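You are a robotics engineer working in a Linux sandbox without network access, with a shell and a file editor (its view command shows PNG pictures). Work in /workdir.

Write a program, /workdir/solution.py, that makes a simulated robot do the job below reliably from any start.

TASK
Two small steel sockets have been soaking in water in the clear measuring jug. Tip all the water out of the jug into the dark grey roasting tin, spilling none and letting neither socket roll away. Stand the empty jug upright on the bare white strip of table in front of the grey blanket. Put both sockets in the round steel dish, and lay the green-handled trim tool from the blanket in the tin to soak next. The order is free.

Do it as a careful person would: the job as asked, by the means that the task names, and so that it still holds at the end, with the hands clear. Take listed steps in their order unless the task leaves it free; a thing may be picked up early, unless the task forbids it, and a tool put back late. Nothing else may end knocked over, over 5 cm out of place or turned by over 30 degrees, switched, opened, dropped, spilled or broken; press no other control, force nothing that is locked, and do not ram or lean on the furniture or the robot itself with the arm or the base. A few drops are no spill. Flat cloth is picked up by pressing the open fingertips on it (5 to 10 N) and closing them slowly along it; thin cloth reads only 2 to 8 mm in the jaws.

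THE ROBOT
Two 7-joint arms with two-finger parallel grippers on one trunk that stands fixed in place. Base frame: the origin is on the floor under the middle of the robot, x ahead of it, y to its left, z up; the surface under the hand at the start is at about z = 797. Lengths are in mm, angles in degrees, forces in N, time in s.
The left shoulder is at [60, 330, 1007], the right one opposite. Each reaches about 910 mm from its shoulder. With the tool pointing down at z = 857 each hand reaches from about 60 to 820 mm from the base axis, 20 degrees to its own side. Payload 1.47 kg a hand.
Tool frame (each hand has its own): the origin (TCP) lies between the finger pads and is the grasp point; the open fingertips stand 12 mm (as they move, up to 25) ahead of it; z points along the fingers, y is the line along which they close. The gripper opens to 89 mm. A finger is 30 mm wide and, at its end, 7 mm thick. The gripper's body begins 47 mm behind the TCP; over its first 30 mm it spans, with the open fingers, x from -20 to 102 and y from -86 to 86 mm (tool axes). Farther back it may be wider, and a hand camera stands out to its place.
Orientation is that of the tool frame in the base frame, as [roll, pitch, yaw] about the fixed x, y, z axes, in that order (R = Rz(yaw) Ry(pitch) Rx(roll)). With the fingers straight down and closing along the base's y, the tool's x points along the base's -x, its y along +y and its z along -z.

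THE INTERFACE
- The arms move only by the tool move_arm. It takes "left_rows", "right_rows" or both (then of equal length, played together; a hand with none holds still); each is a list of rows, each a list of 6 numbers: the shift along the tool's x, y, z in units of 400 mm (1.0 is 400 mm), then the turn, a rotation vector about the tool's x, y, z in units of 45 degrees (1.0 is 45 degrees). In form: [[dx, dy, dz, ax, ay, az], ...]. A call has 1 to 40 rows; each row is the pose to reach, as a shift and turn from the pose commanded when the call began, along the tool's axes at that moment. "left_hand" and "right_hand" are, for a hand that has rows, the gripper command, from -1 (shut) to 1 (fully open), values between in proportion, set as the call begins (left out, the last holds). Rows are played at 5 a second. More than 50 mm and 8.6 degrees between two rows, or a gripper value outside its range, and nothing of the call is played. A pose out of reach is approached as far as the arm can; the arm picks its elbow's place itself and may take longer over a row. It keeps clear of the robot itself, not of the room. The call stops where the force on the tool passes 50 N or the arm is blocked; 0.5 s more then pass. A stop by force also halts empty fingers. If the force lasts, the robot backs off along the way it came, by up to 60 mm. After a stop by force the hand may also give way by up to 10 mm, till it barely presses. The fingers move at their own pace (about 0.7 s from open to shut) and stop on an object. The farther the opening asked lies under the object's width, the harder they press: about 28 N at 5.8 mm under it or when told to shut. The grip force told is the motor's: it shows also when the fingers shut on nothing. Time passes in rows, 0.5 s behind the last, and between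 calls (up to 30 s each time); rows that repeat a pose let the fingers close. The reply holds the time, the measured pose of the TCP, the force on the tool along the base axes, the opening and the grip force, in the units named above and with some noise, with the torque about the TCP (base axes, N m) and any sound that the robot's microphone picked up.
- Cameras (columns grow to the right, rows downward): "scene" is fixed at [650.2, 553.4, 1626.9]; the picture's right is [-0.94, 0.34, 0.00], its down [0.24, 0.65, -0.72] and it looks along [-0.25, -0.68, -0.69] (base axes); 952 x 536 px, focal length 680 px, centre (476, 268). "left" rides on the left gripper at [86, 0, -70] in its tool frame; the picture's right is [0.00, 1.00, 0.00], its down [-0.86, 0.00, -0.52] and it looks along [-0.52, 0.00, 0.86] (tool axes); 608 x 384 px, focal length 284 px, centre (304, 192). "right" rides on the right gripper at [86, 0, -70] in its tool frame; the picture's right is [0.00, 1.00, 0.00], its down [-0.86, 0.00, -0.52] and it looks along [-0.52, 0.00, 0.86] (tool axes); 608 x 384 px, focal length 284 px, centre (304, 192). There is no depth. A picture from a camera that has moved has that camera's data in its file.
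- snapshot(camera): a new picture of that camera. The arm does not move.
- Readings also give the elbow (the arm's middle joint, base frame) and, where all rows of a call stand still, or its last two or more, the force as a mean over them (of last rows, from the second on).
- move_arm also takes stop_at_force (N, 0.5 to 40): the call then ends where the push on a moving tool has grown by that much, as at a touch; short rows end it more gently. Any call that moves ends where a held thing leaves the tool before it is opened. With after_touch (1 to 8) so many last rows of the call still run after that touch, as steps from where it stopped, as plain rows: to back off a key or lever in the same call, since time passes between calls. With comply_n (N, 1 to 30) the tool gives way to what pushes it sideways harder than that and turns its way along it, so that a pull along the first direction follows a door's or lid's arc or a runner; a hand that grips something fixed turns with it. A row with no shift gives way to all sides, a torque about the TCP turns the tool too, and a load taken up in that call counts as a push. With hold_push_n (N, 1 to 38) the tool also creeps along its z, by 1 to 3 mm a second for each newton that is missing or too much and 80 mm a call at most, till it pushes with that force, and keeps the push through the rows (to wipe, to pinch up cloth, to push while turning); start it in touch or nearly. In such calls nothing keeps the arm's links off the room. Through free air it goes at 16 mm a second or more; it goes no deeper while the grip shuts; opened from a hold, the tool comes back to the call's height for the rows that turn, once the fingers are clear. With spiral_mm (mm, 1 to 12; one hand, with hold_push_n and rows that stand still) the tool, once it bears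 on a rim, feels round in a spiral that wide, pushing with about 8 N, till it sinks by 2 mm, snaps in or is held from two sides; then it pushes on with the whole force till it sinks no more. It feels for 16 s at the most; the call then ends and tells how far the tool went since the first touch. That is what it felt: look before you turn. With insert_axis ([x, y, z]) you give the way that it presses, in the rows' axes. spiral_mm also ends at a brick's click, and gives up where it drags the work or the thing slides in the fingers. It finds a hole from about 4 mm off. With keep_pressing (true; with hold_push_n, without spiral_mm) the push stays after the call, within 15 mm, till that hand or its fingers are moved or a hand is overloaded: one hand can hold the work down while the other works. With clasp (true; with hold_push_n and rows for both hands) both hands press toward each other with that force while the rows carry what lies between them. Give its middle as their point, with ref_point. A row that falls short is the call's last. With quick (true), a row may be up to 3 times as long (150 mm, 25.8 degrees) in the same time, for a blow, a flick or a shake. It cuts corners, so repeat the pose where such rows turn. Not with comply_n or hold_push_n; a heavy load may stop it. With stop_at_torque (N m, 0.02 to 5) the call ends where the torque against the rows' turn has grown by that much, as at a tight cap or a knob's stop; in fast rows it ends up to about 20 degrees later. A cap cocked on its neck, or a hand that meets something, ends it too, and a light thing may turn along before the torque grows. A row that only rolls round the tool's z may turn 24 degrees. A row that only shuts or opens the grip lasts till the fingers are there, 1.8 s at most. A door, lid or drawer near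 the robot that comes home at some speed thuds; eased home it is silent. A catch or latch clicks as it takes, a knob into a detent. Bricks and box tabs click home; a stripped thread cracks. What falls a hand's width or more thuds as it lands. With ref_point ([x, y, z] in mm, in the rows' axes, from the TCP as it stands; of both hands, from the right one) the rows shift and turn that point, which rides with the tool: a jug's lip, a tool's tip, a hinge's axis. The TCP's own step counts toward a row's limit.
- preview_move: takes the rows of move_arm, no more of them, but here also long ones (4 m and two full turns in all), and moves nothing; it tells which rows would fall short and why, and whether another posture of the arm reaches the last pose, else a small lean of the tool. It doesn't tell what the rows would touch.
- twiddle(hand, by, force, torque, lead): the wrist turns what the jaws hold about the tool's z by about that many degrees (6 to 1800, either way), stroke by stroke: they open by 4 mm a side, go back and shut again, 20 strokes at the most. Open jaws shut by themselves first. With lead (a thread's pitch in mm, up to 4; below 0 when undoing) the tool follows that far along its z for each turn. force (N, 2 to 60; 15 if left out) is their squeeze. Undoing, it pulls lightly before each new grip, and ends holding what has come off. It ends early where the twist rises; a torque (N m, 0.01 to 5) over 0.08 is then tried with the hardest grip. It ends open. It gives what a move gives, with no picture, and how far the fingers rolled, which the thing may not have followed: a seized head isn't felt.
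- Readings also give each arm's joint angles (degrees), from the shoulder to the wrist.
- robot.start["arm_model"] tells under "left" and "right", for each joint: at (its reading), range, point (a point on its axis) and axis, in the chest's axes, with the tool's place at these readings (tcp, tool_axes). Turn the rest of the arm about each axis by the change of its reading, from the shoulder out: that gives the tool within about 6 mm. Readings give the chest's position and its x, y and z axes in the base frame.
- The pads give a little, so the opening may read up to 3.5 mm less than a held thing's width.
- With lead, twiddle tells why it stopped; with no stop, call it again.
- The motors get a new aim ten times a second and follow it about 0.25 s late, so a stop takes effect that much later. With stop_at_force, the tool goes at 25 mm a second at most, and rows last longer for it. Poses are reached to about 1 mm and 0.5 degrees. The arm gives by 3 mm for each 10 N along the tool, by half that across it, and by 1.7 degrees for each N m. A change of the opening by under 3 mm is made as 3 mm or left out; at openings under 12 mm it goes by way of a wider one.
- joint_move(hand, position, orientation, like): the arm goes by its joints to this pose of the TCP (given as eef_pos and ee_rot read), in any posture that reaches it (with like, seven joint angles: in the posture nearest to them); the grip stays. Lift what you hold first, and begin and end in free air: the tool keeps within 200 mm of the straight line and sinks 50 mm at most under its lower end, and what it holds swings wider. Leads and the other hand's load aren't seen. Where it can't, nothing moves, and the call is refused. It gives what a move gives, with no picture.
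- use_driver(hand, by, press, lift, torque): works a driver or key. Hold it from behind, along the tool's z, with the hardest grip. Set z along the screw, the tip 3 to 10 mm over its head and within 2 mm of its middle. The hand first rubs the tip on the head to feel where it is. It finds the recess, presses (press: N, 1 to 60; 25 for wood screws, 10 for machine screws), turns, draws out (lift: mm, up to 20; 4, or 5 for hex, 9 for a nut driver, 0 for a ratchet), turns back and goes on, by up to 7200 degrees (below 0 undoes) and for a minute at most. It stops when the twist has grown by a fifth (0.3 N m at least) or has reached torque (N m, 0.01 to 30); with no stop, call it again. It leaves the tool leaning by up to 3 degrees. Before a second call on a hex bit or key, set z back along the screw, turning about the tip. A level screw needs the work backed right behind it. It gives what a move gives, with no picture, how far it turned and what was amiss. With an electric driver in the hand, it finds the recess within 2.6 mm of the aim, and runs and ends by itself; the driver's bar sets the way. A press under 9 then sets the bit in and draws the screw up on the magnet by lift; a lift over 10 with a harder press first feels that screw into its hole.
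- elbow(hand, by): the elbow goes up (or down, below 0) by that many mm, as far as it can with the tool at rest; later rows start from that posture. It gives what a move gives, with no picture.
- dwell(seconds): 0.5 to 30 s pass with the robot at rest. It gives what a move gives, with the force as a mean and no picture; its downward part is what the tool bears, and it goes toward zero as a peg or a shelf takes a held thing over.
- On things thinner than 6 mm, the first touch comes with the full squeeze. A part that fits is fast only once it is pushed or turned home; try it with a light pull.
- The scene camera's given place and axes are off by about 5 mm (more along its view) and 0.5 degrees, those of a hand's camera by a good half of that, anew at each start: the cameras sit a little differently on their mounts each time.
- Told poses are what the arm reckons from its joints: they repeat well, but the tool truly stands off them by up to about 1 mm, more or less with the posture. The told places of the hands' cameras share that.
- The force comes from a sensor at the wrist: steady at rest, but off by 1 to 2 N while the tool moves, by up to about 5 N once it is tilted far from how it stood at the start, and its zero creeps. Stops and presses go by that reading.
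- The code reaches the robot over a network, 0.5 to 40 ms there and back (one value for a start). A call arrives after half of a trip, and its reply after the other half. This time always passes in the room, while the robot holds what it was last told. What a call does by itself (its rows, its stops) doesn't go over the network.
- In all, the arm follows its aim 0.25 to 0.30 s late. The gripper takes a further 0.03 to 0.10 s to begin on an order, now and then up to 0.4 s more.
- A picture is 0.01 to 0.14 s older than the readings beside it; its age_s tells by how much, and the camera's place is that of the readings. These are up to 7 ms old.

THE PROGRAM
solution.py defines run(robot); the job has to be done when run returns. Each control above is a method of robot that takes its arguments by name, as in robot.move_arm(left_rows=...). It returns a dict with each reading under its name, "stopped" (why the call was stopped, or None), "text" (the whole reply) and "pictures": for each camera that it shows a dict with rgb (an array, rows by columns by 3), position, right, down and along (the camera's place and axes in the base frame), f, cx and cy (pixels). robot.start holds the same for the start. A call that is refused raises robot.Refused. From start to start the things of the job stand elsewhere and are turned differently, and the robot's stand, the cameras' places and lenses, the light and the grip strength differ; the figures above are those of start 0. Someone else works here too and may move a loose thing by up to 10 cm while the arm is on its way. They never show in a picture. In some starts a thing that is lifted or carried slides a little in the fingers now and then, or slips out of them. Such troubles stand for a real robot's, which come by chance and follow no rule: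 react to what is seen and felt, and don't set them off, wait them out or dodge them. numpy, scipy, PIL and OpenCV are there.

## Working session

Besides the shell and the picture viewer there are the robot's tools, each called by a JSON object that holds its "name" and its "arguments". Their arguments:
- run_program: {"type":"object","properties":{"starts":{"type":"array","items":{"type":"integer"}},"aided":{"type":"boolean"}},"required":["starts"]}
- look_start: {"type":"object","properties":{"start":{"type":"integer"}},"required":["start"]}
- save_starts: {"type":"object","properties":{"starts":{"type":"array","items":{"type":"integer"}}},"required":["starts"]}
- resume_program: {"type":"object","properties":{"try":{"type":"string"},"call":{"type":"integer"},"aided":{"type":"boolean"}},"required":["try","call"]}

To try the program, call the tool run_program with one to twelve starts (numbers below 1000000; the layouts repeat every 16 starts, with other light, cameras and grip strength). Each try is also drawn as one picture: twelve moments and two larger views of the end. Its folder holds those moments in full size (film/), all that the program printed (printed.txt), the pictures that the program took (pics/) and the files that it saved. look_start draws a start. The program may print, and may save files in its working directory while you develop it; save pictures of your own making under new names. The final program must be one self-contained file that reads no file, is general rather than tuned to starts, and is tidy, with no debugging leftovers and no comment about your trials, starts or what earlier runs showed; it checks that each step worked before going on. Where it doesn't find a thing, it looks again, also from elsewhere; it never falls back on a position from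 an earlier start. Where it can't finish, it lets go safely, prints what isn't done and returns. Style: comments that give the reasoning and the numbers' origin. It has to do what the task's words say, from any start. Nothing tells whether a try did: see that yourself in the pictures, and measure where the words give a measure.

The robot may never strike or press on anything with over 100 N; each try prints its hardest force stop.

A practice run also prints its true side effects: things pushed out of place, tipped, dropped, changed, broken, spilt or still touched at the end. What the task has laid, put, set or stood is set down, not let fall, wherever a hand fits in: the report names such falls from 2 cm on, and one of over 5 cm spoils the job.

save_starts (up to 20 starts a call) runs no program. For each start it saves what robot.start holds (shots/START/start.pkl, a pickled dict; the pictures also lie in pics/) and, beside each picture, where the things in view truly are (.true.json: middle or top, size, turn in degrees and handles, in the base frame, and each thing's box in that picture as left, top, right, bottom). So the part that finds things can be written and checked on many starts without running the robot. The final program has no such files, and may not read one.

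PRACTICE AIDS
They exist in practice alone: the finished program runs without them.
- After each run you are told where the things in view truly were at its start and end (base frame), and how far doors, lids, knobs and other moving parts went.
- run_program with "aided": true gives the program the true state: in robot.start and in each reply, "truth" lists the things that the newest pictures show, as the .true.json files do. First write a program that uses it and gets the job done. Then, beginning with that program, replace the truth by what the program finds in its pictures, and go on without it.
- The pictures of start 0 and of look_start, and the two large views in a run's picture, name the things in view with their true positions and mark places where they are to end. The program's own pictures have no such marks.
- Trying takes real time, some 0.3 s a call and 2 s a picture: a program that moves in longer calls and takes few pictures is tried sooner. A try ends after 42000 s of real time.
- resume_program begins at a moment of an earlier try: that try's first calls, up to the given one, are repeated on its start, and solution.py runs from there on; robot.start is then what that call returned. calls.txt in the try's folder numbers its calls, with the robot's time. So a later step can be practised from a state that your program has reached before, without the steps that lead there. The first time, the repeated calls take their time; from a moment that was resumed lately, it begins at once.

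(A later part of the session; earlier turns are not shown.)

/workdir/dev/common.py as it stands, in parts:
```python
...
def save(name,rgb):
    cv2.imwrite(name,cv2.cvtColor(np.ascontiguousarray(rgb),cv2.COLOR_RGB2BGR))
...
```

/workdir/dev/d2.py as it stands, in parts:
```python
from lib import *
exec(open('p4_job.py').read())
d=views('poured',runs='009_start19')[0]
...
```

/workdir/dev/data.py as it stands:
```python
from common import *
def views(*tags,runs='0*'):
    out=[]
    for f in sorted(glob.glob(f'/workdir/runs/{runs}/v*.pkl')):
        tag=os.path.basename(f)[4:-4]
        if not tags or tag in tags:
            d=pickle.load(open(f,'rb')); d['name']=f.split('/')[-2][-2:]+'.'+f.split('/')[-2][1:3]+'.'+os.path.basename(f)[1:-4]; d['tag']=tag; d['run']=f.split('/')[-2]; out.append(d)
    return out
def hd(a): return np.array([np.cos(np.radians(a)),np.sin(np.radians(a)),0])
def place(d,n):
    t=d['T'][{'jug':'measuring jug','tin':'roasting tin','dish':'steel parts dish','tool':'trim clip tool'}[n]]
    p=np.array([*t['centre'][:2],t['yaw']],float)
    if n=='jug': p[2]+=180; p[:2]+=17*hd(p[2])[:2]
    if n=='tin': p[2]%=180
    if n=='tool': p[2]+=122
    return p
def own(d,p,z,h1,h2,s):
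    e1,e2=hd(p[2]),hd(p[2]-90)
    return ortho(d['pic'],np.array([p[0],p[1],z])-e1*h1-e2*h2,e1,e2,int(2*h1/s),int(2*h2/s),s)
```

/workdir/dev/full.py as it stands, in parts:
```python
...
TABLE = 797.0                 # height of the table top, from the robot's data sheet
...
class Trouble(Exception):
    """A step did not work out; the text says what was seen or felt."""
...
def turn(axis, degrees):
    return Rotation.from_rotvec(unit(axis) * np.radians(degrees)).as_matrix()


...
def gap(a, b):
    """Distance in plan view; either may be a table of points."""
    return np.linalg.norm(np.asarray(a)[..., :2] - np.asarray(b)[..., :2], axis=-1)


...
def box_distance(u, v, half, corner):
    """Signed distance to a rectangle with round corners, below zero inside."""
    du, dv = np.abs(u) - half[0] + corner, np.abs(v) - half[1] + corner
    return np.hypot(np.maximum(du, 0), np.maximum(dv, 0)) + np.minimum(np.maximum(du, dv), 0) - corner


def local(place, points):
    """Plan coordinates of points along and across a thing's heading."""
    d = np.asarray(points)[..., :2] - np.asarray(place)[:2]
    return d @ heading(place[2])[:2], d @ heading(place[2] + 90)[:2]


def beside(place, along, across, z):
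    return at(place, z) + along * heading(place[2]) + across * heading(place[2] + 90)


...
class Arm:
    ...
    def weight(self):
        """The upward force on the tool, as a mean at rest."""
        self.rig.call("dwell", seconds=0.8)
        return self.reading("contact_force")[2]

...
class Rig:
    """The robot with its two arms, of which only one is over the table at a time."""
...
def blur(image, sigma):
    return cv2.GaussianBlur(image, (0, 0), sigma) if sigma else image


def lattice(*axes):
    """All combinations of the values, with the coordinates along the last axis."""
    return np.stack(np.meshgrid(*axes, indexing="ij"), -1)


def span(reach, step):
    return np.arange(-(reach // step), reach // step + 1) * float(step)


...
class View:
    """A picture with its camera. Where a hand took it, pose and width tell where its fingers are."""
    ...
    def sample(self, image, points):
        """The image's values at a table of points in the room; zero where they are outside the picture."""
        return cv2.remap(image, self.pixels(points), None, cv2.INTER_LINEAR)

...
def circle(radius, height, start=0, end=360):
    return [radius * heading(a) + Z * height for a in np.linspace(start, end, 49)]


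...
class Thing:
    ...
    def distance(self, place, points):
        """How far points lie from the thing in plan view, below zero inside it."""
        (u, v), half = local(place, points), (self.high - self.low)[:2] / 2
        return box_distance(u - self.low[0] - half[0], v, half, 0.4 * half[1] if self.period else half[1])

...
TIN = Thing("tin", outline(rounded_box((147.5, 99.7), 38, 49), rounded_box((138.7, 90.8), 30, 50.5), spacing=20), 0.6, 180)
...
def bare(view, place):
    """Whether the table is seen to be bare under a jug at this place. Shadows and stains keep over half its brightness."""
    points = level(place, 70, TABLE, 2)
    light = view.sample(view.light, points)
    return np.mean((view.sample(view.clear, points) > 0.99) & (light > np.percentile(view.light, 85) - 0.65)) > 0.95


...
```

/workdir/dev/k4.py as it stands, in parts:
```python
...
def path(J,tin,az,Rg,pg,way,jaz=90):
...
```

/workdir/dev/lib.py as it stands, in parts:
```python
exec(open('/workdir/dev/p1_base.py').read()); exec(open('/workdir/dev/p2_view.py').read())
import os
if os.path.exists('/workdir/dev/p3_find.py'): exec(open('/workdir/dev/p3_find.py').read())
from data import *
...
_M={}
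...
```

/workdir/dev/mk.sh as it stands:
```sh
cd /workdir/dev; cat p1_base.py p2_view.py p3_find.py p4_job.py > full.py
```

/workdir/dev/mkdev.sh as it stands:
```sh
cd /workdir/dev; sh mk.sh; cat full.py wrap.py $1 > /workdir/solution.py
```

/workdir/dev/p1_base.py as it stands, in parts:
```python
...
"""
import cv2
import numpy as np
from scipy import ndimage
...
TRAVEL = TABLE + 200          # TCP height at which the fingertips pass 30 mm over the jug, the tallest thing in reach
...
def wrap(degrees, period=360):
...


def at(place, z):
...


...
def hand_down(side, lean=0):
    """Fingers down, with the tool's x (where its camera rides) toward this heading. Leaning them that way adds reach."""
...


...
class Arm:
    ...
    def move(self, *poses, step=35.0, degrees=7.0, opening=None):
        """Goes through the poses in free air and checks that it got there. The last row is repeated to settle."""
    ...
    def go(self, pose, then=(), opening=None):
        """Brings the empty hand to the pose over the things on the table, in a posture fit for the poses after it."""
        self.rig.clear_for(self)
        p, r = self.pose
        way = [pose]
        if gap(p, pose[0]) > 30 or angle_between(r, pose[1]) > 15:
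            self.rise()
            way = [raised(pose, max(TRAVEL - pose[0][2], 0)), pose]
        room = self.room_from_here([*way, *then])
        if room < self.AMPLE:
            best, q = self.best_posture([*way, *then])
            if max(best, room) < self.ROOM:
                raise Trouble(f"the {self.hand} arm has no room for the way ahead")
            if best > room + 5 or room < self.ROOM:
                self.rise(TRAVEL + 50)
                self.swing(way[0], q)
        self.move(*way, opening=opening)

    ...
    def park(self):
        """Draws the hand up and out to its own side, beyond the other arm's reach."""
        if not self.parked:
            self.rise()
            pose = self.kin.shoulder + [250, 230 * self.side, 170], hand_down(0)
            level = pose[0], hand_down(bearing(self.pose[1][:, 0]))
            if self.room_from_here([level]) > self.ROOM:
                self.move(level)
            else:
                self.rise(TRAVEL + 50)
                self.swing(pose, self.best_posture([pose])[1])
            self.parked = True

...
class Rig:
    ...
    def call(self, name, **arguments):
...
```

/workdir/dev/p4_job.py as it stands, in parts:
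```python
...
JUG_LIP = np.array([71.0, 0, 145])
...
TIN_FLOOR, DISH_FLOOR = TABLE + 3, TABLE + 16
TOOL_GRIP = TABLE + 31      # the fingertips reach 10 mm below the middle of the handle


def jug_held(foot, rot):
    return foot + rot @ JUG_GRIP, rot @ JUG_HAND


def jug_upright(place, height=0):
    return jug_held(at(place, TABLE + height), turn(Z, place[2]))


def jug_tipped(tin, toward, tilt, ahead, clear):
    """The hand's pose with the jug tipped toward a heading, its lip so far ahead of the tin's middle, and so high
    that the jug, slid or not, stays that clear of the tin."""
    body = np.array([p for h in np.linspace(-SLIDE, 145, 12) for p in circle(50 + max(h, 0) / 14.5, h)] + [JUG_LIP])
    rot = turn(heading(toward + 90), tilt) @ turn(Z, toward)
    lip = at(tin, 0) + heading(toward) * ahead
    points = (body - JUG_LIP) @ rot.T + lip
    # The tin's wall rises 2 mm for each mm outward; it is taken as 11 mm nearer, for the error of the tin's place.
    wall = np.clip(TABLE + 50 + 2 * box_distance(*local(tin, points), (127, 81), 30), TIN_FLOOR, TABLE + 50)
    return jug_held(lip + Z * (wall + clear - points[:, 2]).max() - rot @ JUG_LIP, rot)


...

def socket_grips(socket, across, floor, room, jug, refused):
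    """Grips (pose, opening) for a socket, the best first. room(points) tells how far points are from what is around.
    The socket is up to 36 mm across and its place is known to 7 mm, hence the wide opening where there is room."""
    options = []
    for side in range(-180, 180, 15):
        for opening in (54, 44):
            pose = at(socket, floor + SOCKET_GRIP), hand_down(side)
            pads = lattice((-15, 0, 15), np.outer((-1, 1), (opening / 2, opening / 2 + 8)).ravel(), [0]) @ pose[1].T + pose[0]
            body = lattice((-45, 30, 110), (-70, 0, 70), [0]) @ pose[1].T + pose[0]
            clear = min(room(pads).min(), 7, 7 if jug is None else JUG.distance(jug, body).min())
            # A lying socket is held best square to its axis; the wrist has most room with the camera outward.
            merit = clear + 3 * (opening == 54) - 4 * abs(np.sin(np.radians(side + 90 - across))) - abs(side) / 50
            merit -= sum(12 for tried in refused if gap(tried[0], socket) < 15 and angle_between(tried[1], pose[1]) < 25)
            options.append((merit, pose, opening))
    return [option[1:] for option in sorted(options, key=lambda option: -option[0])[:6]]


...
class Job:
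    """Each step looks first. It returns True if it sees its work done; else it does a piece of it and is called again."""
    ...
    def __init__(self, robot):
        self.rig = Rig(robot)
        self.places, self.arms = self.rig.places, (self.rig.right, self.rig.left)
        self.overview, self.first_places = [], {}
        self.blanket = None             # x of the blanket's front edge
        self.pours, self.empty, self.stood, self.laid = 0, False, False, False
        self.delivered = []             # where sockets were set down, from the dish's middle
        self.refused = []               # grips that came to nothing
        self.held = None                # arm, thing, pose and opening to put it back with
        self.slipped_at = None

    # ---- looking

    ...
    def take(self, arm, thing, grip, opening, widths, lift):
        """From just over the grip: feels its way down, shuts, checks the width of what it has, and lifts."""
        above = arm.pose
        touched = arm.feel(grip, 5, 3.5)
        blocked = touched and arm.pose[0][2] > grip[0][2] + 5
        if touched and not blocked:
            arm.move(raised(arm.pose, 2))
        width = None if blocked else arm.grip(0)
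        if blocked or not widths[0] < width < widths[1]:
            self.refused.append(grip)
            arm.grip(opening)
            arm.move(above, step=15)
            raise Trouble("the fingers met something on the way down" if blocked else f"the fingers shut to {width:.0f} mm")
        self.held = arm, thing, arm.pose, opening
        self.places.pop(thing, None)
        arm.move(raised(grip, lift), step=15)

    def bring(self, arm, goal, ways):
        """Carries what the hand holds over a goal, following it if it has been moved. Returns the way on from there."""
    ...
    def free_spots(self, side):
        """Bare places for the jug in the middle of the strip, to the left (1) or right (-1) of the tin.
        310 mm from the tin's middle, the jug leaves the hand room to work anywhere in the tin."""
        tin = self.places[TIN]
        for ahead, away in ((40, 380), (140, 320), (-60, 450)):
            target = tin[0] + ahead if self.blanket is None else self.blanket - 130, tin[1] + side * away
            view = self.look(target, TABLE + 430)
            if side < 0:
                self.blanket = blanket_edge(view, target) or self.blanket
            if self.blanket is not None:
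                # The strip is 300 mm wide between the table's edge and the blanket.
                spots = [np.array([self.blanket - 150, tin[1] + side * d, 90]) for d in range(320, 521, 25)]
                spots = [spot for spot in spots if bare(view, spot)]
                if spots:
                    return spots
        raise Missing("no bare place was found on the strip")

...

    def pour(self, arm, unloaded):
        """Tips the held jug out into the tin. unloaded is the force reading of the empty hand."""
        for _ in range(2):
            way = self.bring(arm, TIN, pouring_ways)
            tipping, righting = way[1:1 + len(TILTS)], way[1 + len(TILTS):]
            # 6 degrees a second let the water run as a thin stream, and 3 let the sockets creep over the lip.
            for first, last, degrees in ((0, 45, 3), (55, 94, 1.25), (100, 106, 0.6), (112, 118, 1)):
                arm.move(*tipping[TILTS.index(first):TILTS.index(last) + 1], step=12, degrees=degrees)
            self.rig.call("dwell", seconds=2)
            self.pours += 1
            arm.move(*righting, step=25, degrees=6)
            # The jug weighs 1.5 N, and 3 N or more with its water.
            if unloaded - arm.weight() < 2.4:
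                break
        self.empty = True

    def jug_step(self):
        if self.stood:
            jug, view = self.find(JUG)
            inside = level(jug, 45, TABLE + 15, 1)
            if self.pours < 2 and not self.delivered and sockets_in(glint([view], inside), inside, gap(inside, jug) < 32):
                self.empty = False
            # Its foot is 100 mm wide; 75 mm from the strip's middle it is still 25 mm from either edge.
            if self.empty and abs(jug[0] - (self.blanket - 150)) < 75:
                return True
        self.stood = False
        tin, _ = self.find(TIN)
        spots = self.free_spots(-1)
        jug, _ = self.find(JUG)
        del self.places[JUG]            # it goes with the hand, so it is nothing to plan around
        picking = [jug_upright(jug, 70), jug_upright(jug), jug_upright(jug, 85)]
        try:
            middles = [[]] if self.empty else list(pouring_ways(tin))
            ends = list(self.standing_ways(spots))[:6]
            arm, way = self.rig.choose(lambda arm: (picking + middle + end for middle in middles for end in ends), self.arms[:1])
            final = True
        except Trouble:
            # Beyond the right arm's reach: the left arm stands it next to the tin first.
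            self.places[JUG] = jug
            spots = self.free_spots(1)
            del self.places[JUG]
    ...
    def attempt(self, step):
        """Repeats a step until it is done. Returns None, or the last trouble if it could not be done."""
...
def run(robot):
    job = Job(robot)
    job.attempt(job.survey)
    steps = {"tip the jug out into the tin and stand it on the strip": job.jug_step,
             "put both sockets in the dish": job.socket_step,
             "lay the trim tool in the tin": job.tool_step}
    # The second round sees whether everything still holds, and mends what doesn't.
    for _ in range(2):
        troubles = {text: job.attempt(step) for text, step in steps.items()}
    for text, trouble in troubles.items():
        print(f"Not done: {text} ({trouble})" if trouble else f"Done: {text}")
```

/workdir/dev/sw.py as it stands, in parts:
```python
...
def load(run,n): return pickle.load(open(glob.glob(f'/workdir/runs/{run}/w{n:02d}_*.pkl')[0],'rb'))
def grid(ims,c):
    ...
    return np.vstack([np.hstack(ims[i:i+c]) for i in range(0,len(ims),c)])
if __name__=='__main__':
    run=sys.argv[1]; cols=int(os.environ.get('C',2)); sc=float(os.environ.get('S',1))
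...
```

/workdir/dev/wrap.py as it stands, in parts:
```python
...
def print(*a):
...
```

```bash
cd /workdir/dev; cat > spots2.py <<'EOF'
from lib import *
import sw,sys
from PIL import Image
def dmap(A,B,tin,pts):
    a,b=[blur(V.sample(V.light,pts),.7) for V in (A,B)]
    ok=(A.sample(A.clear,pts)>.99)&(B.sample(B.clear,pts)>.99)
    ok&=(np.minimum(a,b)>np.percentile(a[ok],85)-.6)&(np.abs(blur(a-b,4)-np.median((a-b)[ok]))<.1)
    for h,s in ((50,0),(25,-12),(0,-24)):
        k=(A.eye[2]-TABLE-h)/(A.eye[2]-TABLE); ok&=TIN.distance(tin,A.eye+(pts-A.eye)*k)>s+3
    k=(A.eye[2]-TABLE-47)/(A.eye[2]-TABLE); u,v=local(tin,A.eye+(pts-A.eye)*k)
    ok&=~((np.abs(box_distance(u,v,(167,44),12))<5)&(np.abs(u)>140))
    ok&=np.linalg.norm(pts-A.eye,axis=-1)<450
    w=np.eye(2,3,dtype=np.float32); hp=lambda x:x-blur(x,6)
    try:
        _,w=cv2.findTransformECC(hp(a),hp(b),w,cv2.MOTION_AFFINE,(3,50,1e-5),np.uint8(ndimage.binary_erosion(ok,iterations=12)),3); b=cv2.warpAffine(b,w,b.shape[::-1],flags=cv2.INTER_LINEAR+cv2.WARP_INVERSE_MAP)
    except Exception as e: pass
    ok=ndimage.binary_erosion(ok,iterations=2); m=np.median((b-a)[ok])
    d=np.where(ok,b-a-m,0); d-=cv2.medianBlur(np.uint8(np.clip(128+d*800,0,255)),41)/800.-128/800
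    return d*ok,ok
def wet(run,pairs,tin,name):
    pts=beside(tin,0,0,TABLE)+lattice(-span(170,1),-span(255,1),[0])[:,:,0]@turn(Z,tin[2]-90).T
    D=[dmap(View(sw.load(run,a)),View(sw.load(run,b)),tin,pts) for a,b in pairs]
    n=sum(o.astype(float) for _,o in D); d=blur(np.float32(sum(d for d,_ in D)/np.maximum(n,1)),1.2)
    im=np.dstack([np.uint8(np.clip(170+d*2200,0,255))*(n>0)]*3).copy()
    lab,k=ndimage.label(d<-.025); tot=cnt=0
    for i in range(1,k+1):
        m=lab==i
        if 9<m.sum()<900 and d[ndimage.binary_dilation(m,iterations=4)].max()<.02: tot+=m.sum(); cnt+=1; y,x=np.argwhere(m).mean(0); cv2.circle(im,(int(x),int(y)),10,(255,0,0),1)
    cv2.putText(im,f'{name} n{cnt} a{tot}',(140,170),0,.5,(255,255,0),1); print(name,cnt,tot); return im
if __name__=='__main__':
    ims=[]
    for s,name in ((35,'high 6'),(99,'high 2'),(51,'low 6'),(147,'low 6'),(131,'low 3.5'),(67,'low 2'),(115,'low 2'),(83,'low 1')):
        run=f'012_start{s}'; ns=[int(f.split('/')[-1][1:3]) for f in sorted(glob.glob(f'../runs/{run}/w*rounds*'))]
        ims.append(wet(run,list(zip(ns[:4],ns[4:])),np.array([393,-92,97.]),f'{s} {name}'))
    Image.fromarray(sw.grid(ims,3)).save('a.png')
EOF
python spots2.py
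```

```text
35 high 6 17 626
99 high 2 15 571
51 low 6 7 375
147 low 6 16 466
131 low 3.5 14 499
67 low 2 8 307
115 low 2 10 277
83 low 1 20 739
```

View /workdir/dev/a.png

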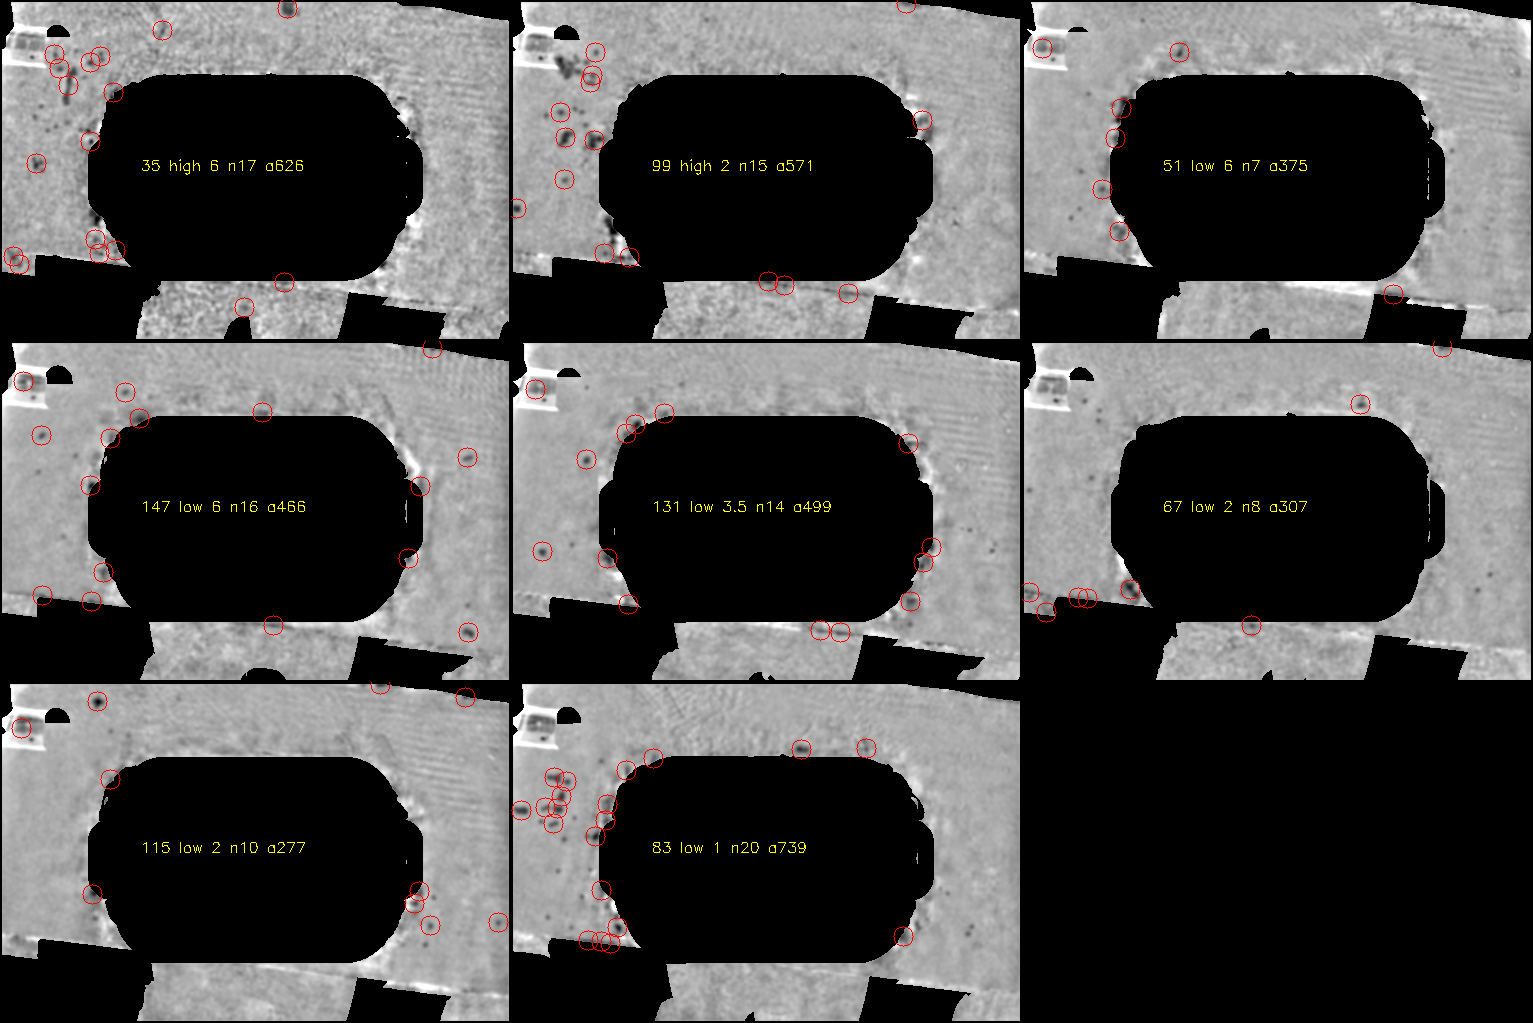

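```bash
cd /workdir; for d in runs/010_start25 runs/012_* runs/009_start2*; do echo $d $(python -c "
import json;j=json.load(open('$d/pics/000_scene.json'));print(j['position'],j['along'])"); done; python - <<'EOF'
import glob,sys; sys.path.insert(0,'dev')
import numpy as np, sw
from PIL import Image
ims=[np.array(Image.open(sorted(glob.glob(d+'/film/*'))[4]).convert('RGB').resize((476,268))) for d in sorted(glob.glob('runs/012_*'))[:6]]
Image.fromarray(sw.grid(ims,3)).save('dev/a.png')
EOF
```

```text
runs/010_start25 [212.3, 729.3, 1545.7] [0.1595, -0.788, -0.5947]
runs/012_start115 [616.9, 523.8, 1767.9] [-0.1311, -0.5475, -0.8264]
runs/012_start131 [673.3, 736.6, 2040.5] [-0.1283, -0.5674, -0.8134]
runs/012_start147 [166.6, 650.2, 1583.8] [0.2224, -0.7005, -0.6781]
runs/012_start35 [367.6, 613.4, 1695.8] [0.0473, -0.6236, -0.7803]
runs/012_start51 [566.8, 542.1, 1761.4] [-0.0819, -0.5622, -0.823]
runs/012_start67 [547.0, 712.7, 1602.6] [-0.0823, -0.7558, -0.6496]
runs/012_start83 [364.9, 636.5, 1673.7] [0.107, -0.5911, -0.7994]
runs/012_start99 [268.8, 726.0, 1540.7] [0.1398, -0.7538, -0.642]
runs/009_start20 [505.3, 155.9, 1932.9] [-0.0721, -0.1929, -0.9786]
runs/009_start21 [696.4, 485.4, 1686.1] [-0.3511, -0.5786, -0.7362]
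runs/009_start22 [739.1, 274.5, 1743.7] [-0.4105, -0.4387, -0.7994]
runs/009_start23 [524.2, 549.9, 1718.5] [-0.0461, -0.5977, -0.8004]
runs/009_start24 [691.6, 552.2, 1606.2] [-0.2603, -0.6834, -0.6821]
```

View /workdir/dev/a.png

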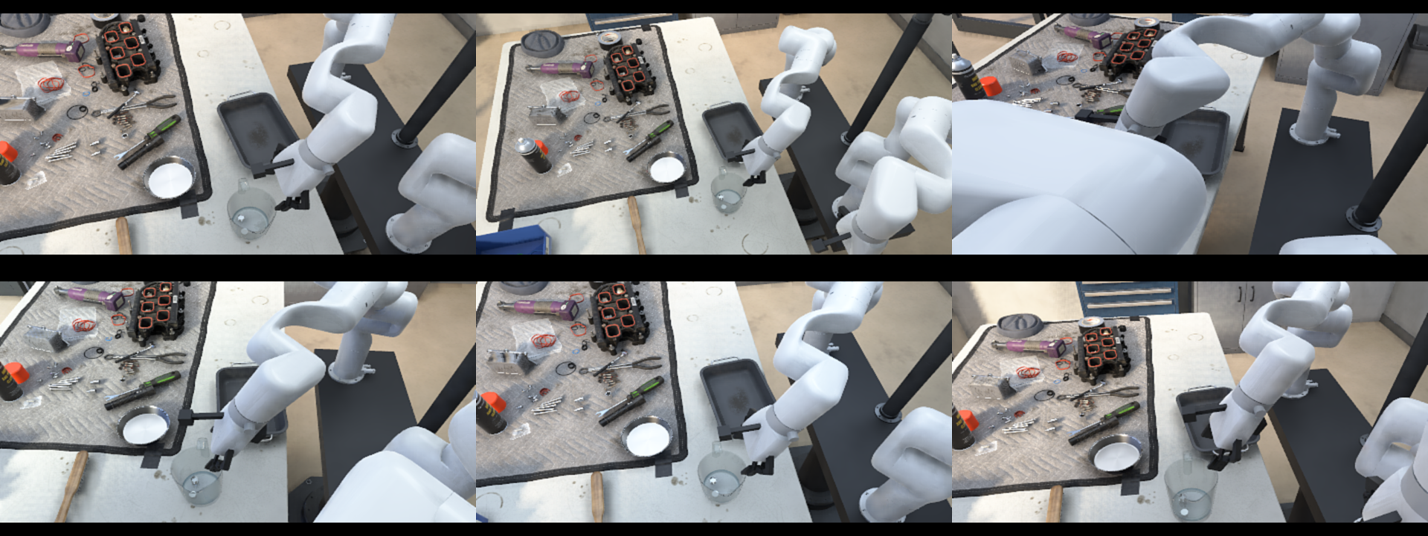

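```bash
cd /workdir/dev; python - <<'EOF'
import re
def sub(f,a,b):
    s=open(f).read(); assert s.count(a)==1,(f,a,s.count(a)); open(f,'w').write(s.replace(a,b))
sub('p1_base.py','pose = self.kin.shoulder + [250, 230 * self.side, 170], hand_down(0)','pose = at(self.kin.shoulder + [230, 260 * self.side, 0], TRAVEL + 50), hand_down(0)')
sub('p1_base.py','        if room < self.AMPLE:\n            best, q','        if room < (self.AMPLE if then else self.ROOM + 2):\n            best, q')
s=open('p4_job.py').read()
a=s.index('    # The tin\'s wall rises'); b=s.index('def socket_grips')
s=s[:a]+'''    # The tin's wall rises 2 mm for each mm outward; it is taken as 5 mm nearer, for the error of the tin's place.
    wall = np.clip(TABLE + 50 + 2 * box_distance(*local(tin, points), (133, 87), 30), TIN_FLOOR, TABLE + 50)
    return jug_held(lip + Z * (wall + clear - points[:, 2]).max() - rot @ JUG_LIP, rot)


def pouring_ways(tin, over):
    """Ways to pour along the tin, each from a pose to look from, through POUR, to the jug upright again.
    over is extra height, to pass things that already lie in the tin."""
    for toward in wrap(tin[2] - 90, 180) + 90 + np.array([0, -12, 12, -180]):
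        down = [jug_tipped(tin, toward, tilt, ahead, clear + over) for tilt, ahead, clear, _ in POUR]
        up = [jug_tipped(tin, toward, tilt, 0, 40 + over) for tilt in (100, 80, 60, 40, 20)]
        yield [(down[0][0] + [15, 0, 40], down[0][1]), *down, *up, down[0]]


'''+s[b:]
s=s.replace('''TOOL_GRIP = TABLE + 31      # the fingertips reach 10 mm below the middle of the handle
''','''TOOL_GRIP = TABLE + 31      # the fingertips reach 10 mm below the middle of the handle

# Stages of the pour: the tilt, the lip's place ahead of the tin's middle, the gap to the tin, and degrees per row.
# Water that falls from much higher than the tin's rim splashes over it. So the 145 mm long jug is dipped into the tin
# foot first, which needs its lip 56 mm ahead, and the water (62 to 88 degrees) is let out at about 25 ml a second.
# The sockets slide at about 104 degrees; the lip is then low and drawn back, so they have the tin's length to stop in.
POUR = [(0, 56, 55, 3), (20, 56, 32, 3), (35, 56, 15, 3), (45, 56, 12, 3), (55, 56, 8, 3),
        (62, 56, 8, 0.5), (69, 56, 8, 0.5), (76, 56, 8, 0.5), (82, 56, 10, 0.5), (88, 56, 12, 0.5),
        (94, 15, 12, 0.8), (100, -25, 12, 0.8), (106, -25, 12, 0.8), (112, -25, 31, 0.8), (118, -25, 50, 0.8)]
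''')
a=s.index('            way = self.bring(arm, TIN, pouring_ways)'); b=s.index('            self.rig.call("dwell", seconds=2)')
s=s[:a]+'''            way = self.bring(arm, TIN, self.pouring_ways)
            for pace, stages in groupby(zip(POUR, way[1:]), lambda stage: stage[0][3]):
                arm.move(*[pose for _, pose in stages], step=12, degrees=pace)
'''+s[b:]
s=s.replace('arm.move(*righting, step=25, degrees=6)','arm.move(*way[1 + len(POUR):], step=25, degrees=6)')
s=s.replace('''    def pour(self, arm, unloaded):''','''    def pouring_ways(self, tin):
        return pouring_ways(tin, 35 if self.pours or self.laid else 0)       # the sockets and the handle are lower than that

    def pour(self, arm, unloaded):''')
s=s.replace('list(pouring_ways(tin))','list(self.pouring_ways(tin))')
s=s.replace('if self.pours < 2 and not self.delivered and','if self.pours < 2 and len(self.delivered) < 2 and')
open('p4_job.py','w').write(s)
sub('p1_base.py','import cv2\n','from itertools import groupby\n\nimport cv2\n')
EOF
cat k5.py; python - <<'EOF'
from data import *
for d in views('strip'): print(d['T']['bare table strip'],d['T']['roasting tin']['centre'])
EOF
```

```text
import full,time,sys
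from full import *
from common import load,truth
from data import place
rng=np.random.default_rng(int(sys.argv[1])); PUSH=float(sys.argv[2])
class Fake:
    Refused=Exception
    def __init__(s,st): s.start=st
for s in range(16):
    st=load(s); T={'T':truth(s)}
    try: P={n:place(T,n) for n in ('tin','jug','dish','tool')}
    except KeyError as e: print(s,'no truth',e); continue
    P['tool'][:2]-=65*heading(P['tool'][2])[:2]; P['jug'][:2]-=2.5*heading(P['jug'][2])[:2]; P['dish'][2]=0
    for n in P: P[n][:2]+=PUSH*heading(rng.uniform(0,360))[:2]
    j=Job(Fake(st)); j.places.update({TIN:P['tin'],DISH:P['dish'],TOOL:P['tool']}); tin,jug,dish,tool=[P[n] for n in ('tin','jug','dish','tool')]
    j.blanket=T['T']['bare table strip']['top'][0]+152
    spots=[np.array([j.blanket-150,tin[1]-d,90]) for d in range(320,521,25)]
    o=[];t=time.time()
    def ch(name,ways,arms):
        cnt=[0]
        def w(arm):
            for x in ways(arm): cnt[0]+=1; yield x
        try: arm,way=j.rig.choose(w,arms); o.append(f'{name}:{arm.hand[0]}{cnt[0]}/{arm.best_posture(way)[0]:.0f}'); return way
        except Trouble: o.append(name+':FAIL')
    picking=[jug_upright(jug,70),jug_upright(jug),jug_upright(jug,85)]; ends=list(j.standing_ways(spots))[:6]
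    if ch('jug',lambda arm:(picking+m+e for m in pouring_ways(tin) for e in ends),j.arms[:1]) is None:
        ch('pick',lambda arm:[picking],j.arms[:1])
        sp=[np.array([j.blanket-150,tin[1]+d,90]) for d in range(320,521,25)]
        ch('relay',lambda arm:(picking+e for e in j.standing_ways(sp)),j.arms[1:])
    j.places[JUG]=spots[0]
    for k in range(2):
        so=beside(tin,rng.uniform(-100,100),rng.uniform(-60,60),813)
        G=socket_grips(so,rng.uniform(0,180),TIN_FLOOR,lambda p:-box_distance(*local(tin,p),(120,76),20),spots[0],[])
        ch('sock',lambda arm:([(at(so,TRAVEL),g[1]),g,(at(so,LOW+10),g[1]),*e] for g,_ in G for e in dish_ways(dish,[],arm.kin.shoulder)),j.arms)
    grips=[(at(tool,TOOL_GRIP+l/8),hand_down(tool[2],l)) for l in (0,15,30)]
    ch('tool',lambda arm:([raised(g,60),g,raised(g,105),*e] for g,l in zip(grips,(0,15,30)) for e in laying_ways(tin,tool[2],l)),j.arms)
    def lk(name,target,height,offset=(0,0)):
        def ways(arm):
            out=unit(at(at(target,0)-arm.kin.shoulder,0))
            for shift in (0,40,-40,80,-80,-160):
                for side in (0,30,-30,60,-60):
                    pose=camera_pose(at(target,height)+at(offset,0)+out*shift,at(target,TABLE)-35*heading(side),side)
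                    yield [raised(pose,max(TRAVEL-pose[0][2],0)),pose]
        ch(name,ways,j.arms)
    lk('Ltin',tin,1137); lk('Ljug',jug,1137); lk('Ldish',dish,1087,(-90,-50)); lk('Ltool',tool,1137); lk('Lspot',spots[0],1137); lk('Lstrip',(tin[0]+40,tin[1]-380),1227)
    for off in ((70,-20),(-70,-20),(0,20)): lk('w',tin,1057,beside((0,0,tin[2]),*off,0))
    if s==0:
        for tg in j.OVERVIEW+j.FURTHER: lk('ov',tg,1227)
    print(s,tin[:2].round(),*o,'%.0fs'%(time.time()-t),flush=True)
{'name': 'bare table strip', 'top': [375.0, -250.0, 797.0], 'size': [1540.0, 270.0], 'yaw': -90.0} [365.0, -187.0, 822.0]
{'name': 'bare table strip', 'top': [375.0, -250.0, 797.0], 'size': [1540.0, 270.0], 'yaw': -90.0} [365.0, -187.0, 822.0]
{'name': 'bare table strip', 'top': [425.0, -150.0, 797.0], 'size': [1540.0, 270.0], 'yaw': -90.0} [486.0, -90.0, 822.0]
{'name': 'bare table strip', 'top': [325.0, -250.0, 797.0], 'size': [1540.0, 270.0], 'yaw': -90.0} [352.0, -292.0, 822.0]
{'name': 'bare table strip', 'top': [425.0, -150.0, 797.0], 'size': [1540.0, 270.0], 'yaw': -90.0} [486.0, -90.0, 822.0]
{'name': 'bare table strip', 'top': [425.0, -200.0, 797.0], 'size': [1540.0, 270.0], 'yaw': -90.0} [393.0, -92.0, 822.0]
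{'name': 'bare table strip', 'top': [375.0, -150.0, 797.0], 'size': [1540.0, 270.0], 'yaw': -90.0} [321.0, -60.0, 822.0]
{'name': 'bare table strip', 'top': [325.0, -200.0, 797.0], 'size': [1540.0, 270.0], 'yaw': -90.0} [299.0, -177.0, 822.0]
{'name': 'bare table strip', 'top': [375.0, -250.0, 797.0], 'size': [1540.0, 270.0], 'yaw': -90.0} [314.0, -365.0, 822.0]
{'name': 'bare table strip', 'top': [425.0, -200.0, 797.0], 'size': [1540.0, 270.0], 'yaw': -90.0} [404.0, -127.0, 822.0]
{'name': 'bare table strip', 'top': [425.0, -200.0, 797.0], 'size': [1540.0, 270.0], 'yaw': -90.0} [375.0, -297.0, 822.0]
```

```bash
cd /workdir/dev; python - <<'EOF'
def sub(a,b,f='p4_job.py'):
    s=open(f).read(); assert s.count(a)==1,(f,a,s.count(a)); open(f,'w').write(s.replace(a,b))
sub('''        """Bare places for the jug in the middle of the strip, to the left (1) or right (-1) of the tin.
        310 mm from the tin's middle, the jug leaves the hand room to work anywhere in the tin."""''',
'''        """Bare places for the jug in the middle of the strip, to the left (1) or right (-1) of the tin, the best first.
        From 310 mm off the tin's middle on, the jug leaves the hand room to work anywhere in the tin."""''')
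sub('''                spots = [spot for spot in spots if bare(view, spot)]
                if spots:
                    return spots''','''                spots = [spot for spot in spots if bare(view, spot)]
                if spots:
                    # Where it is to stay, it gets some more room; on the left it has to be within the right arm's reach.
                    return sorted(spots, key=lambda spot: abs(gap(spot, tin) - (370 if side < 0 else 0)))''')
sub('''        self.held = arm, thing, arm.pose, opening
''','''        self.held, self.handled = (arm, thing, arm.pose, opening), True
''')
sub('''        self.slipped_at = None

''','''        self.handled = False            # whether anything was picked up in this round
        self.slipped_at = None          # where the hand was after it last lost or put back something

''')
s=open('p4_job.py').read()
a=s.index('    # The second round sees')
s=s[:a]+'''    # Every further round sees whether everything still holds and mends what doesn't, until one has nothing to do.
    for later in (False, True, True, True):
        job.handled, troubles = False, {}
        for text, step in steps.items():
            troubles[text] = job.attempt(step)
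            if troubles[text] and not later:
                break           # the later steps would make this one harder to mend
        if later and not job.handled:
            break
    for text, trouble in troubles.items():
        print(f"Not done: {text} ({trouble})" if trouble else f"Done: {text}")
'''
open('p4_job.py','w').write(s)
EOF
sh mk.sh; sed -i 's/for m in pouring_ways(tin)/for m in pouring_ways(tin,0)/; s/spots=\[np.array(\[j.blanket-150,tin\[1\]-d,90\]) for d in range(320,521,25)\]/spots=[np.array([j.blanket-150,tin[1]-d,90]) for d in (370,345,395,320,420)]/' k5.py; python k5.py 1 0 | cut -c1-200
cat > x_relay.py <<'EOF'

_choose = Rig.choose
_F = dict(n=0)
def _ch(self, ways, arms):
    if len(arms) == 1 and arms[0] is self.right and _F['n'] == 0:
        _F['n'] += 1; raise Trouble('forced relay')
    return _choose(self, ways, arms)
Rig.choose = _ch
def _pour(self, arm, unloaded):
    print('FULL', unloaded - arm.weight())
    self.bring(arm, TIN, self.pouring_ways)
    if _F['n'] == 1:
        _F['n'] += 1; raise Trouble('forced put back')
    self.empty = True
Job.pour = _pour
def run(robot):
    job = Job(robot); job.attempt(job.survey)
    print(job.attempt(job.jug_step))
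    job.laid = False
    print(job.attempt(job.tool_step))
EOF
sh mkdev.sh x_relay.py
```

```text
0 [ 365. -187.] jug:r1/39 sock:r1/27 sock:r1/25 tool:r1/23 Ltin:r1/26 Ljug:r1/60 Ldish:r1/48 Ltool:r1/59 Lspot:r1/35 Lstrip:r1/53 w:r1/26 w:r1/25 w:r1/14 ov:r1/43 ov:r1/60 ov:r1/45 ov:r1/50 ov:r1/60 o
1 [ 352. -292.] jug:r1/32 sock:r1/24 sock:r1/25 tool:r1/22 Ltin:r1/23 Ljug:r1/60 Ldish:r1/40 Ltool:r1/50 Lspot:r1/47 Lstrip:r1/60 w:r1/21 w:r1/19 w:r3/13 1s
2 [486. -90.] jug:r1/22 sock:r3/38 sock:r3/40 tool:r1/32 Ltin:r1/48 Ljug:r1/23 Ldish:r1/54 Ltool:r1/60 Lspot:r1/30 Lstrip:r1/57 w:r1/51 w:r1/33 w:r1/36 1s
3 [393. -92.] jug:r1/31 sock:r2/25 sock:r2/28 tool:r1/31 Ltin:r1/38 Ljug:r1/47 Ldish:r1/52 Ltool:r1/60 Lspot:r1/31 Lstrip:r1/46 w:r1/48 w:r1/25 w:r1/25 1s
4 [321. -60.] jug:r1/25 sock:r2/32 sock:r2/32 tool:r1/23 Ltin:r1/38 Ljug:r1/35 Ldish:r1/53 Ltool:r1/60 Lspot:r1/25 Lstrip:r1/39 w:r1/49 w:r1/22 w:r1/25 1s
5 [ 299. -177.] jug:r1/30 sock:r1/26 sock:r1/24 tool:r1/14 Ltin:r1/25 Ljug:r1/60 Ldish:r1/47 Ltool:r1/53 Lspot:r1/32 Lstrip:r1/48 w:r1/29 w:r1/12 w:r1/12 1s
6 [ 314. -365.] jug:r1/25 sock:r1/21 sock:r36/10 tool:r1/17 Ltin:r1/21 Ljug:r1/60 Ldish:r1/48 Ltool:r1/59 Lspot:r1/60 Lstrip:r1/60 w:r1/13 w:r1/20 w:r4/22 3s
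7 [ 404. -127.] jug:r1/37 sock:r2/27 sock:r2/24 tool:r1/33 Ltin:r1/35 Ljug:r1/48 Ldish:r1/52 Ltool:r1/60 Lspot:r1/33 Lstrip:r1/50 w:r1/39 w:r1/29 w:r1/24 1s
8 [ 375. -297.] jug:r1/30 sock:r2/25 sock:r2/23 tool:r1/23 Ltin:r1/25 Ljug:r1/47 Ldish:r1/52 Ltool:r1/60 Lspot:r1/55 Lstrip:r1/60 w:r1/25 w:r1/18 w:r2/11 1s
9 [344. -82.] jug:r1/25 sock:r2/29 sock:r2/35 tool:r1/25 Ltin:r1/36 Ljug:r1/55 Ldish:r1/52 Ltool:r1/60 Lspot:r1/25 Lstrip:r1/42 w:r1/48 w:r1/19 w:r1/25 1s
10 [ 355. -180.] jug:r1/33 sock:r2/33 sock:r2/17 tool:r1/24 Ltin:r1/26 Ljug:r1/55 Ldish:r1/51 Ltool:r1/60 Lspot:r1/35 Lstrip:r1/51 w:r1/32 w:r1/18 w:r1/14 1s
11 [ 333. -190.] jug:r1/28 sock:r2/30 sock:r2/22 tool:r1/16 Ltin:r1/25 Ljug:r1/55 Ldish:r1/53 Ltool:r1/60 Lspot:r1/36 Lstrip:r1/51 w:r1/31 w:r3/17 w:r1/13 1s
12 [ 469. -203.] jug:r1/38 sock:r2/28 sock:r2/26 tool:r1/35 Ltin:r1/35 Ljug:r1/47 Ldish:r1/52 Ltool:r1/60 Lspot:r1/42 Lstrip:r1/60 w:r1/41 w:r1/29 w:r1/25 1s
13 [ 333. -175.] jug:r1/31 sock:r1/24 sock:r1/29 tool:r1/19 Ltin:r1/25 Ljug:r1/60 Ldish:r1/47 Ltool:r1/59 Lspot:r1/34 Lstrip:r1/49 w:r1/32 w:r1/13 w:r1/14 1s
14 [ 374. -258.] jug:r1/31 sock:r2/23 sock:r2/27 tool:r1/22 Ltin:r1/25 Ljug:r1/55 Ldish:r1/51 Ltool:r1/60 Lspot:r1/45 Lstrip:r1/60 w:r1/27 w:r1/15 w:r3/19 1s
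15 [ 371. -190.] jug:r1/38 sock:r2/25 sock:r2/33 tool:r1/26 Ltin:r1/26 Ljug:r1/55 Ldish:r1/51 Ltool:r1/60 Lspot:r1/36 Lstrip:r1/53 w:r1/29 w:r1/24 w:r1/14 1s
```

{"name": "run_program", "arguments": {"starts": [160,162,165,166]}}

```text
start 160: the program ran to its end; ended at 487 s after 232 calls; force stops 0; side effects: none; picture: runs/013_start160/film.png
truly, at the start (base frame, mm): measuring jug middle [450.0, 155.0, 869.0], turned -90.0 degrees; roasting tin middle [365.0, -187.0, 822.0], turned -62.0 degrees; bare table strip top [375.0, -250.0, 797.0], turned -90.0 degrees; 17 mm socket middle [470.0, 150.0, 815.0], turned -90.0 degrees; steel parts dish middle [640.0, -20.0, 821.0], turned -90.0 degrees; trim clip tool middle [686.0, -202.0, 813.0], turned -90.0 degrees
truly, at the end (base frame, mm): measuring jug middle [379.0, -572.0, 869.0], turned -90.0 degrees; roasting tin middle [365.0, -187.0, 822.0], turned -62.0 degrees; bare table strip top [375.0, -250.0, 797.0], turned -90.0 degrees; 17 mm socket middle [398.0, -578.0, 815.0], turned -90.0 degrees; steel parts dish middle [640.0, -20.0, 821.0], turned -90.0 degrees; trim clip tool middle [364.0, -188.0, 814.0], turned -27.0 degrees; near left captive bolt middle [642.0, -477.0, 847.0], slid to -0.0 (shut 0.0, open 10.0); flashlight middle [706.0, -148.0, 817.0], turned -58.0 degrees
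truly, parts that move: lockout tail cap turns from 0 (shut) to 90 (open) degrees: 0 at the start, 0 to 0 on the way, 0 at the end; near left captive bolt slides from 0 (shut) to 10 (open) mm: -0 at the start, -0 to -0 on the way, -0 at the end; pliers handle turns from 0 (shut) to 22 (open) degrees: -0 at the start, -0 to -0 on the way, -0 at the end; flashlight button slides from 0 (shut) to 2 (open) mm: -0 at the start, -0 to -0 on the way, -0 at the end; swivel drive turns from -10 (shut) to 115 (open) degrees: 0 at the start, 0 to 0 on the way, 0 at the end
FULL 3.2
At 116 s: forced put back
FULL 3.7
FULL 3.1
FULL 3.3
FULL 3.4
FULL 3.2
FULL 3.7
FULL 3.4
forced put back
None

start 162: the program ran to its end; ended at 488 s after 248 calls; force stops 0; side effects: none; picture: runs/013_start162/film.png
truly, at the start (base frame, mm): measuring jug middle [500.0, 255.0, 869.0], turned -90.0 degrees; roasting tin middle [486.0, -90.0, 822.0], turned -93.0 degrees; bare table strip top [425.0, -150.0, 797.0], turned -90.0 degrees; 17 mm socket middle [520.0, 250.0, 815.0], turned -90.0 degrees; steel parts dish middle [690.0, 80.0, 821.0], turned -90.0 degrees; trim clip tool middle [736.0, -102.0, 813.0], turned -90.0 degrees
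truly, at the end (base frame, mm): measuring jug middle [428.0, -475.0, 869.0], turned -89.0 degrees; roasting tin middle [486.0, -90.0, 822.0], turned -93.0 degrees; bare table strip top [425.0, -150.0, 797.0], turned -90.0 degrees; 17 mm socket middle [446.0, -478.0, 815.0], turned -89.0 degrees; steel parts dish middle [690.0, 80.0, 821.0], turned -90.0 degrees; trim clip tool middle [485.0, -91.0, 814.0], turned -57.0 degrees; near left captive bolt middle [692.0, -377.0, 847.0], slid to -0.0 (shut 0.0, open 10.0); flashlight middle [756.0, -48.0, 817.0], turned -58.0 degrees; hose pliers middle [772.0, -248.0, 805.0], turned -90.0 degrees; pliers handle middle [761.0, -266.0, 805.0], turned to -0.0 degrees (shut 0.0, open 22.0); universal joint middle [755.0, -322.0, 807.0], turned 57.0 degrees
truly, parts that move: lockout tail cap turns from 0 (shut) to 90 (open) degrees: 0 at the start, 0 to 0 on the way, 0 at the end; pliers handle turns from 0 (shut) to 22 (open) degrees: -0 at the start, -0 to -0 on the way, -0 at the end; near left captive bolt slides from 0 (shut) to 10 (open) mm: -0 at the start, -0 to -0 on the way, -0 at the end; near second captive bolt slides from 0 (shut) to 10 (open) mm: -0 at the start, -0 to -0 on the way, -0 at the end; near third captive bolt slides from 0 (shut) to 10 (open) mm: -0 at the start, -0 to -0 on the way, -0 at the end; far left captive bolt slides from 0 (shut) to 10 (open) mm: -0 at the start, -0 to -0 on the way, -0 at the end; swivel drive turns from -10 (shut) to 115 (open) degrees: 0 at the start, 0 to 0 on the way, 0 at the end; flashlight button slides from 0 (shut) to 2 (open) mm: -0 at the start, -0 to -0 on the way, -0 at the end
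FULL 3.4
At 117 s: forced put back
FULL 3.5999999999999996
FULL 3.6
FULL 3.3
FULL 3.6
FULL 3.6
FULL 3.2
FULL 3.1
forced put back
None

start 165: the program ran to its end; ended at 495 s after 240 calls; force stops 0; side effects: none; picture: runs/013_start165/film.png
truly, at the start (base frame, mm): measuring jug middle [400.0, 205.0, 869.0], turned -90.0 degrees; roasting tin middle [299.0, -177.0, 822.0], turned -85.0 degrees; bare table strip top [325.0, -200.0, 797.0], turned -90.0 degrees; 17 mm socket middle [420.0, 200.0, 815.0], turned -90.0 degrees; steel parts dish middle [590.0, 30.0, 821.0], turned -90.0 degrees; trim clip tool middle [636.0, -152.0, 813.0], turned -90.0 degrees
truly, at the end (base frame, mm): measuring jug middle [328.0, -561.0, 869.0], turned -91.0 degrees; roasting tin middle [299.0, -177.0, 822.0], turned -85.0 degrees; bare table strip top [325.0, -200.0, 797.0], turned -90.0 degrees; 17 mm socket middle [346.0, -568.0, 815.0], turned -91.0 degrees; steel parts dish middle [590.0, 30.0, 821.0], turned -90.0 degrees; trim clip tool middle [299.0, -177.0, 814.0], turned -51.0 degrees
truly, parts that move: near left captive bolt slides from 0 (shut) to 10 (open) mm: -0 at the start, -0 to -0 on the way, -0 at the end; lockout tail cap turns from 0 (shut) to 90 (open) degrees: 0 at the start, 0 to 0 on the way, 0 at the end; flashlight button slides from 0 (shut) to 2 (open) mm: -0 at the start, -0 to -0 on the way, -0 at the end; pliers handle turns from 0 (shut) to 22 (open) degrees: -0 at the start, -0 to -0 on the way, -0 at the end; swivel drive turns from -10 (shut) to 115 (open) degrees: 0 at the start, 0 to 0 on the way, 0 at the end; far left captive bolt slides from 0 (shut) to 10 (open) mm: -0 at the start, -0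 to -0 on the way, -0 at the end
FULL 3.3
At 117 s: forced put back
FULL 3.2
FULL 3.0999999999999996
FULL 3.3
FULL 3.5
FULL 3.4
FULL 3.2
FULL 3.3
forced put back
None

start 166: the program ran to its end; ended at 511 s after 255 calls; force stops 0; side effects: none; picture: runs/013_start166/film.png
truly, at the start (base frame, mm): measuring jug middle [450.0, 155.0, 869.0], turned -90.0 degrees; roasting tin middle [314.0, -365.0, 822.0], turned -89.0 degrees; bare table strip top [375.0, -250.0, 797.0], turned -90.0 degrees; 17 mm socket middle [470.0, 150.0, 815.0], turned -90.0 degrees; steel parts dish middle [640.0, -20.0, 821.0], turned -90.0 degrees; trim clip tool middle [686.0, -202.0, 813.0], turned -90.0 degrees
truly, at the end (base frame, mm): measuring jug middle [382.0, -751.0, 869.0], turned -84.0 degrees; roasting tin middle [314.0, -365.0, 822.0], turned -89.0 degrees; bare table strip top [375.0, -250.0, 797.0], turned -90.0 degrees; 17 mm socket middle [404.0, -744.0, 815.0], turned -83.0 degrees; steel parts dish middle [640.0, -20.0, 821.0], turned -90.0 degrees; trim clip tool middle [314.0, -367.0, 814.0], turned -53.0 degrees
truly, parts that move: lockout tail cap turns from 0 (shut) to 90 (open) degrees: 0 at the start, 0 to 0 on the way, 0 at the end; pliers handle turns from 0 (shut) to 22 (open) degrees: -0 at the start, -0 to -0 on the way, -0 at the end; swivel drive turns from -10 (shut) to 115 (open) degrees: 0 at the start, 0 to 0 on the way, 0 at the end; flashlight button slides from 0 (shut) to 2 (open) mm: -0 at the start, -0 to -0 on the way, -0 at the end; near left captive bolt slides from 0 (shut) to 10 (open) mm: -0 at the start, -0 to -0 on the way, -0 at the end
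FULL 3.1
At 122 s: forced put back
FULL 3.4
FULL 3.4
FULL 3.1
FULL 4.0
FULL 3.8
FULL 3.5
FULL 3.8
forced put back
None
```

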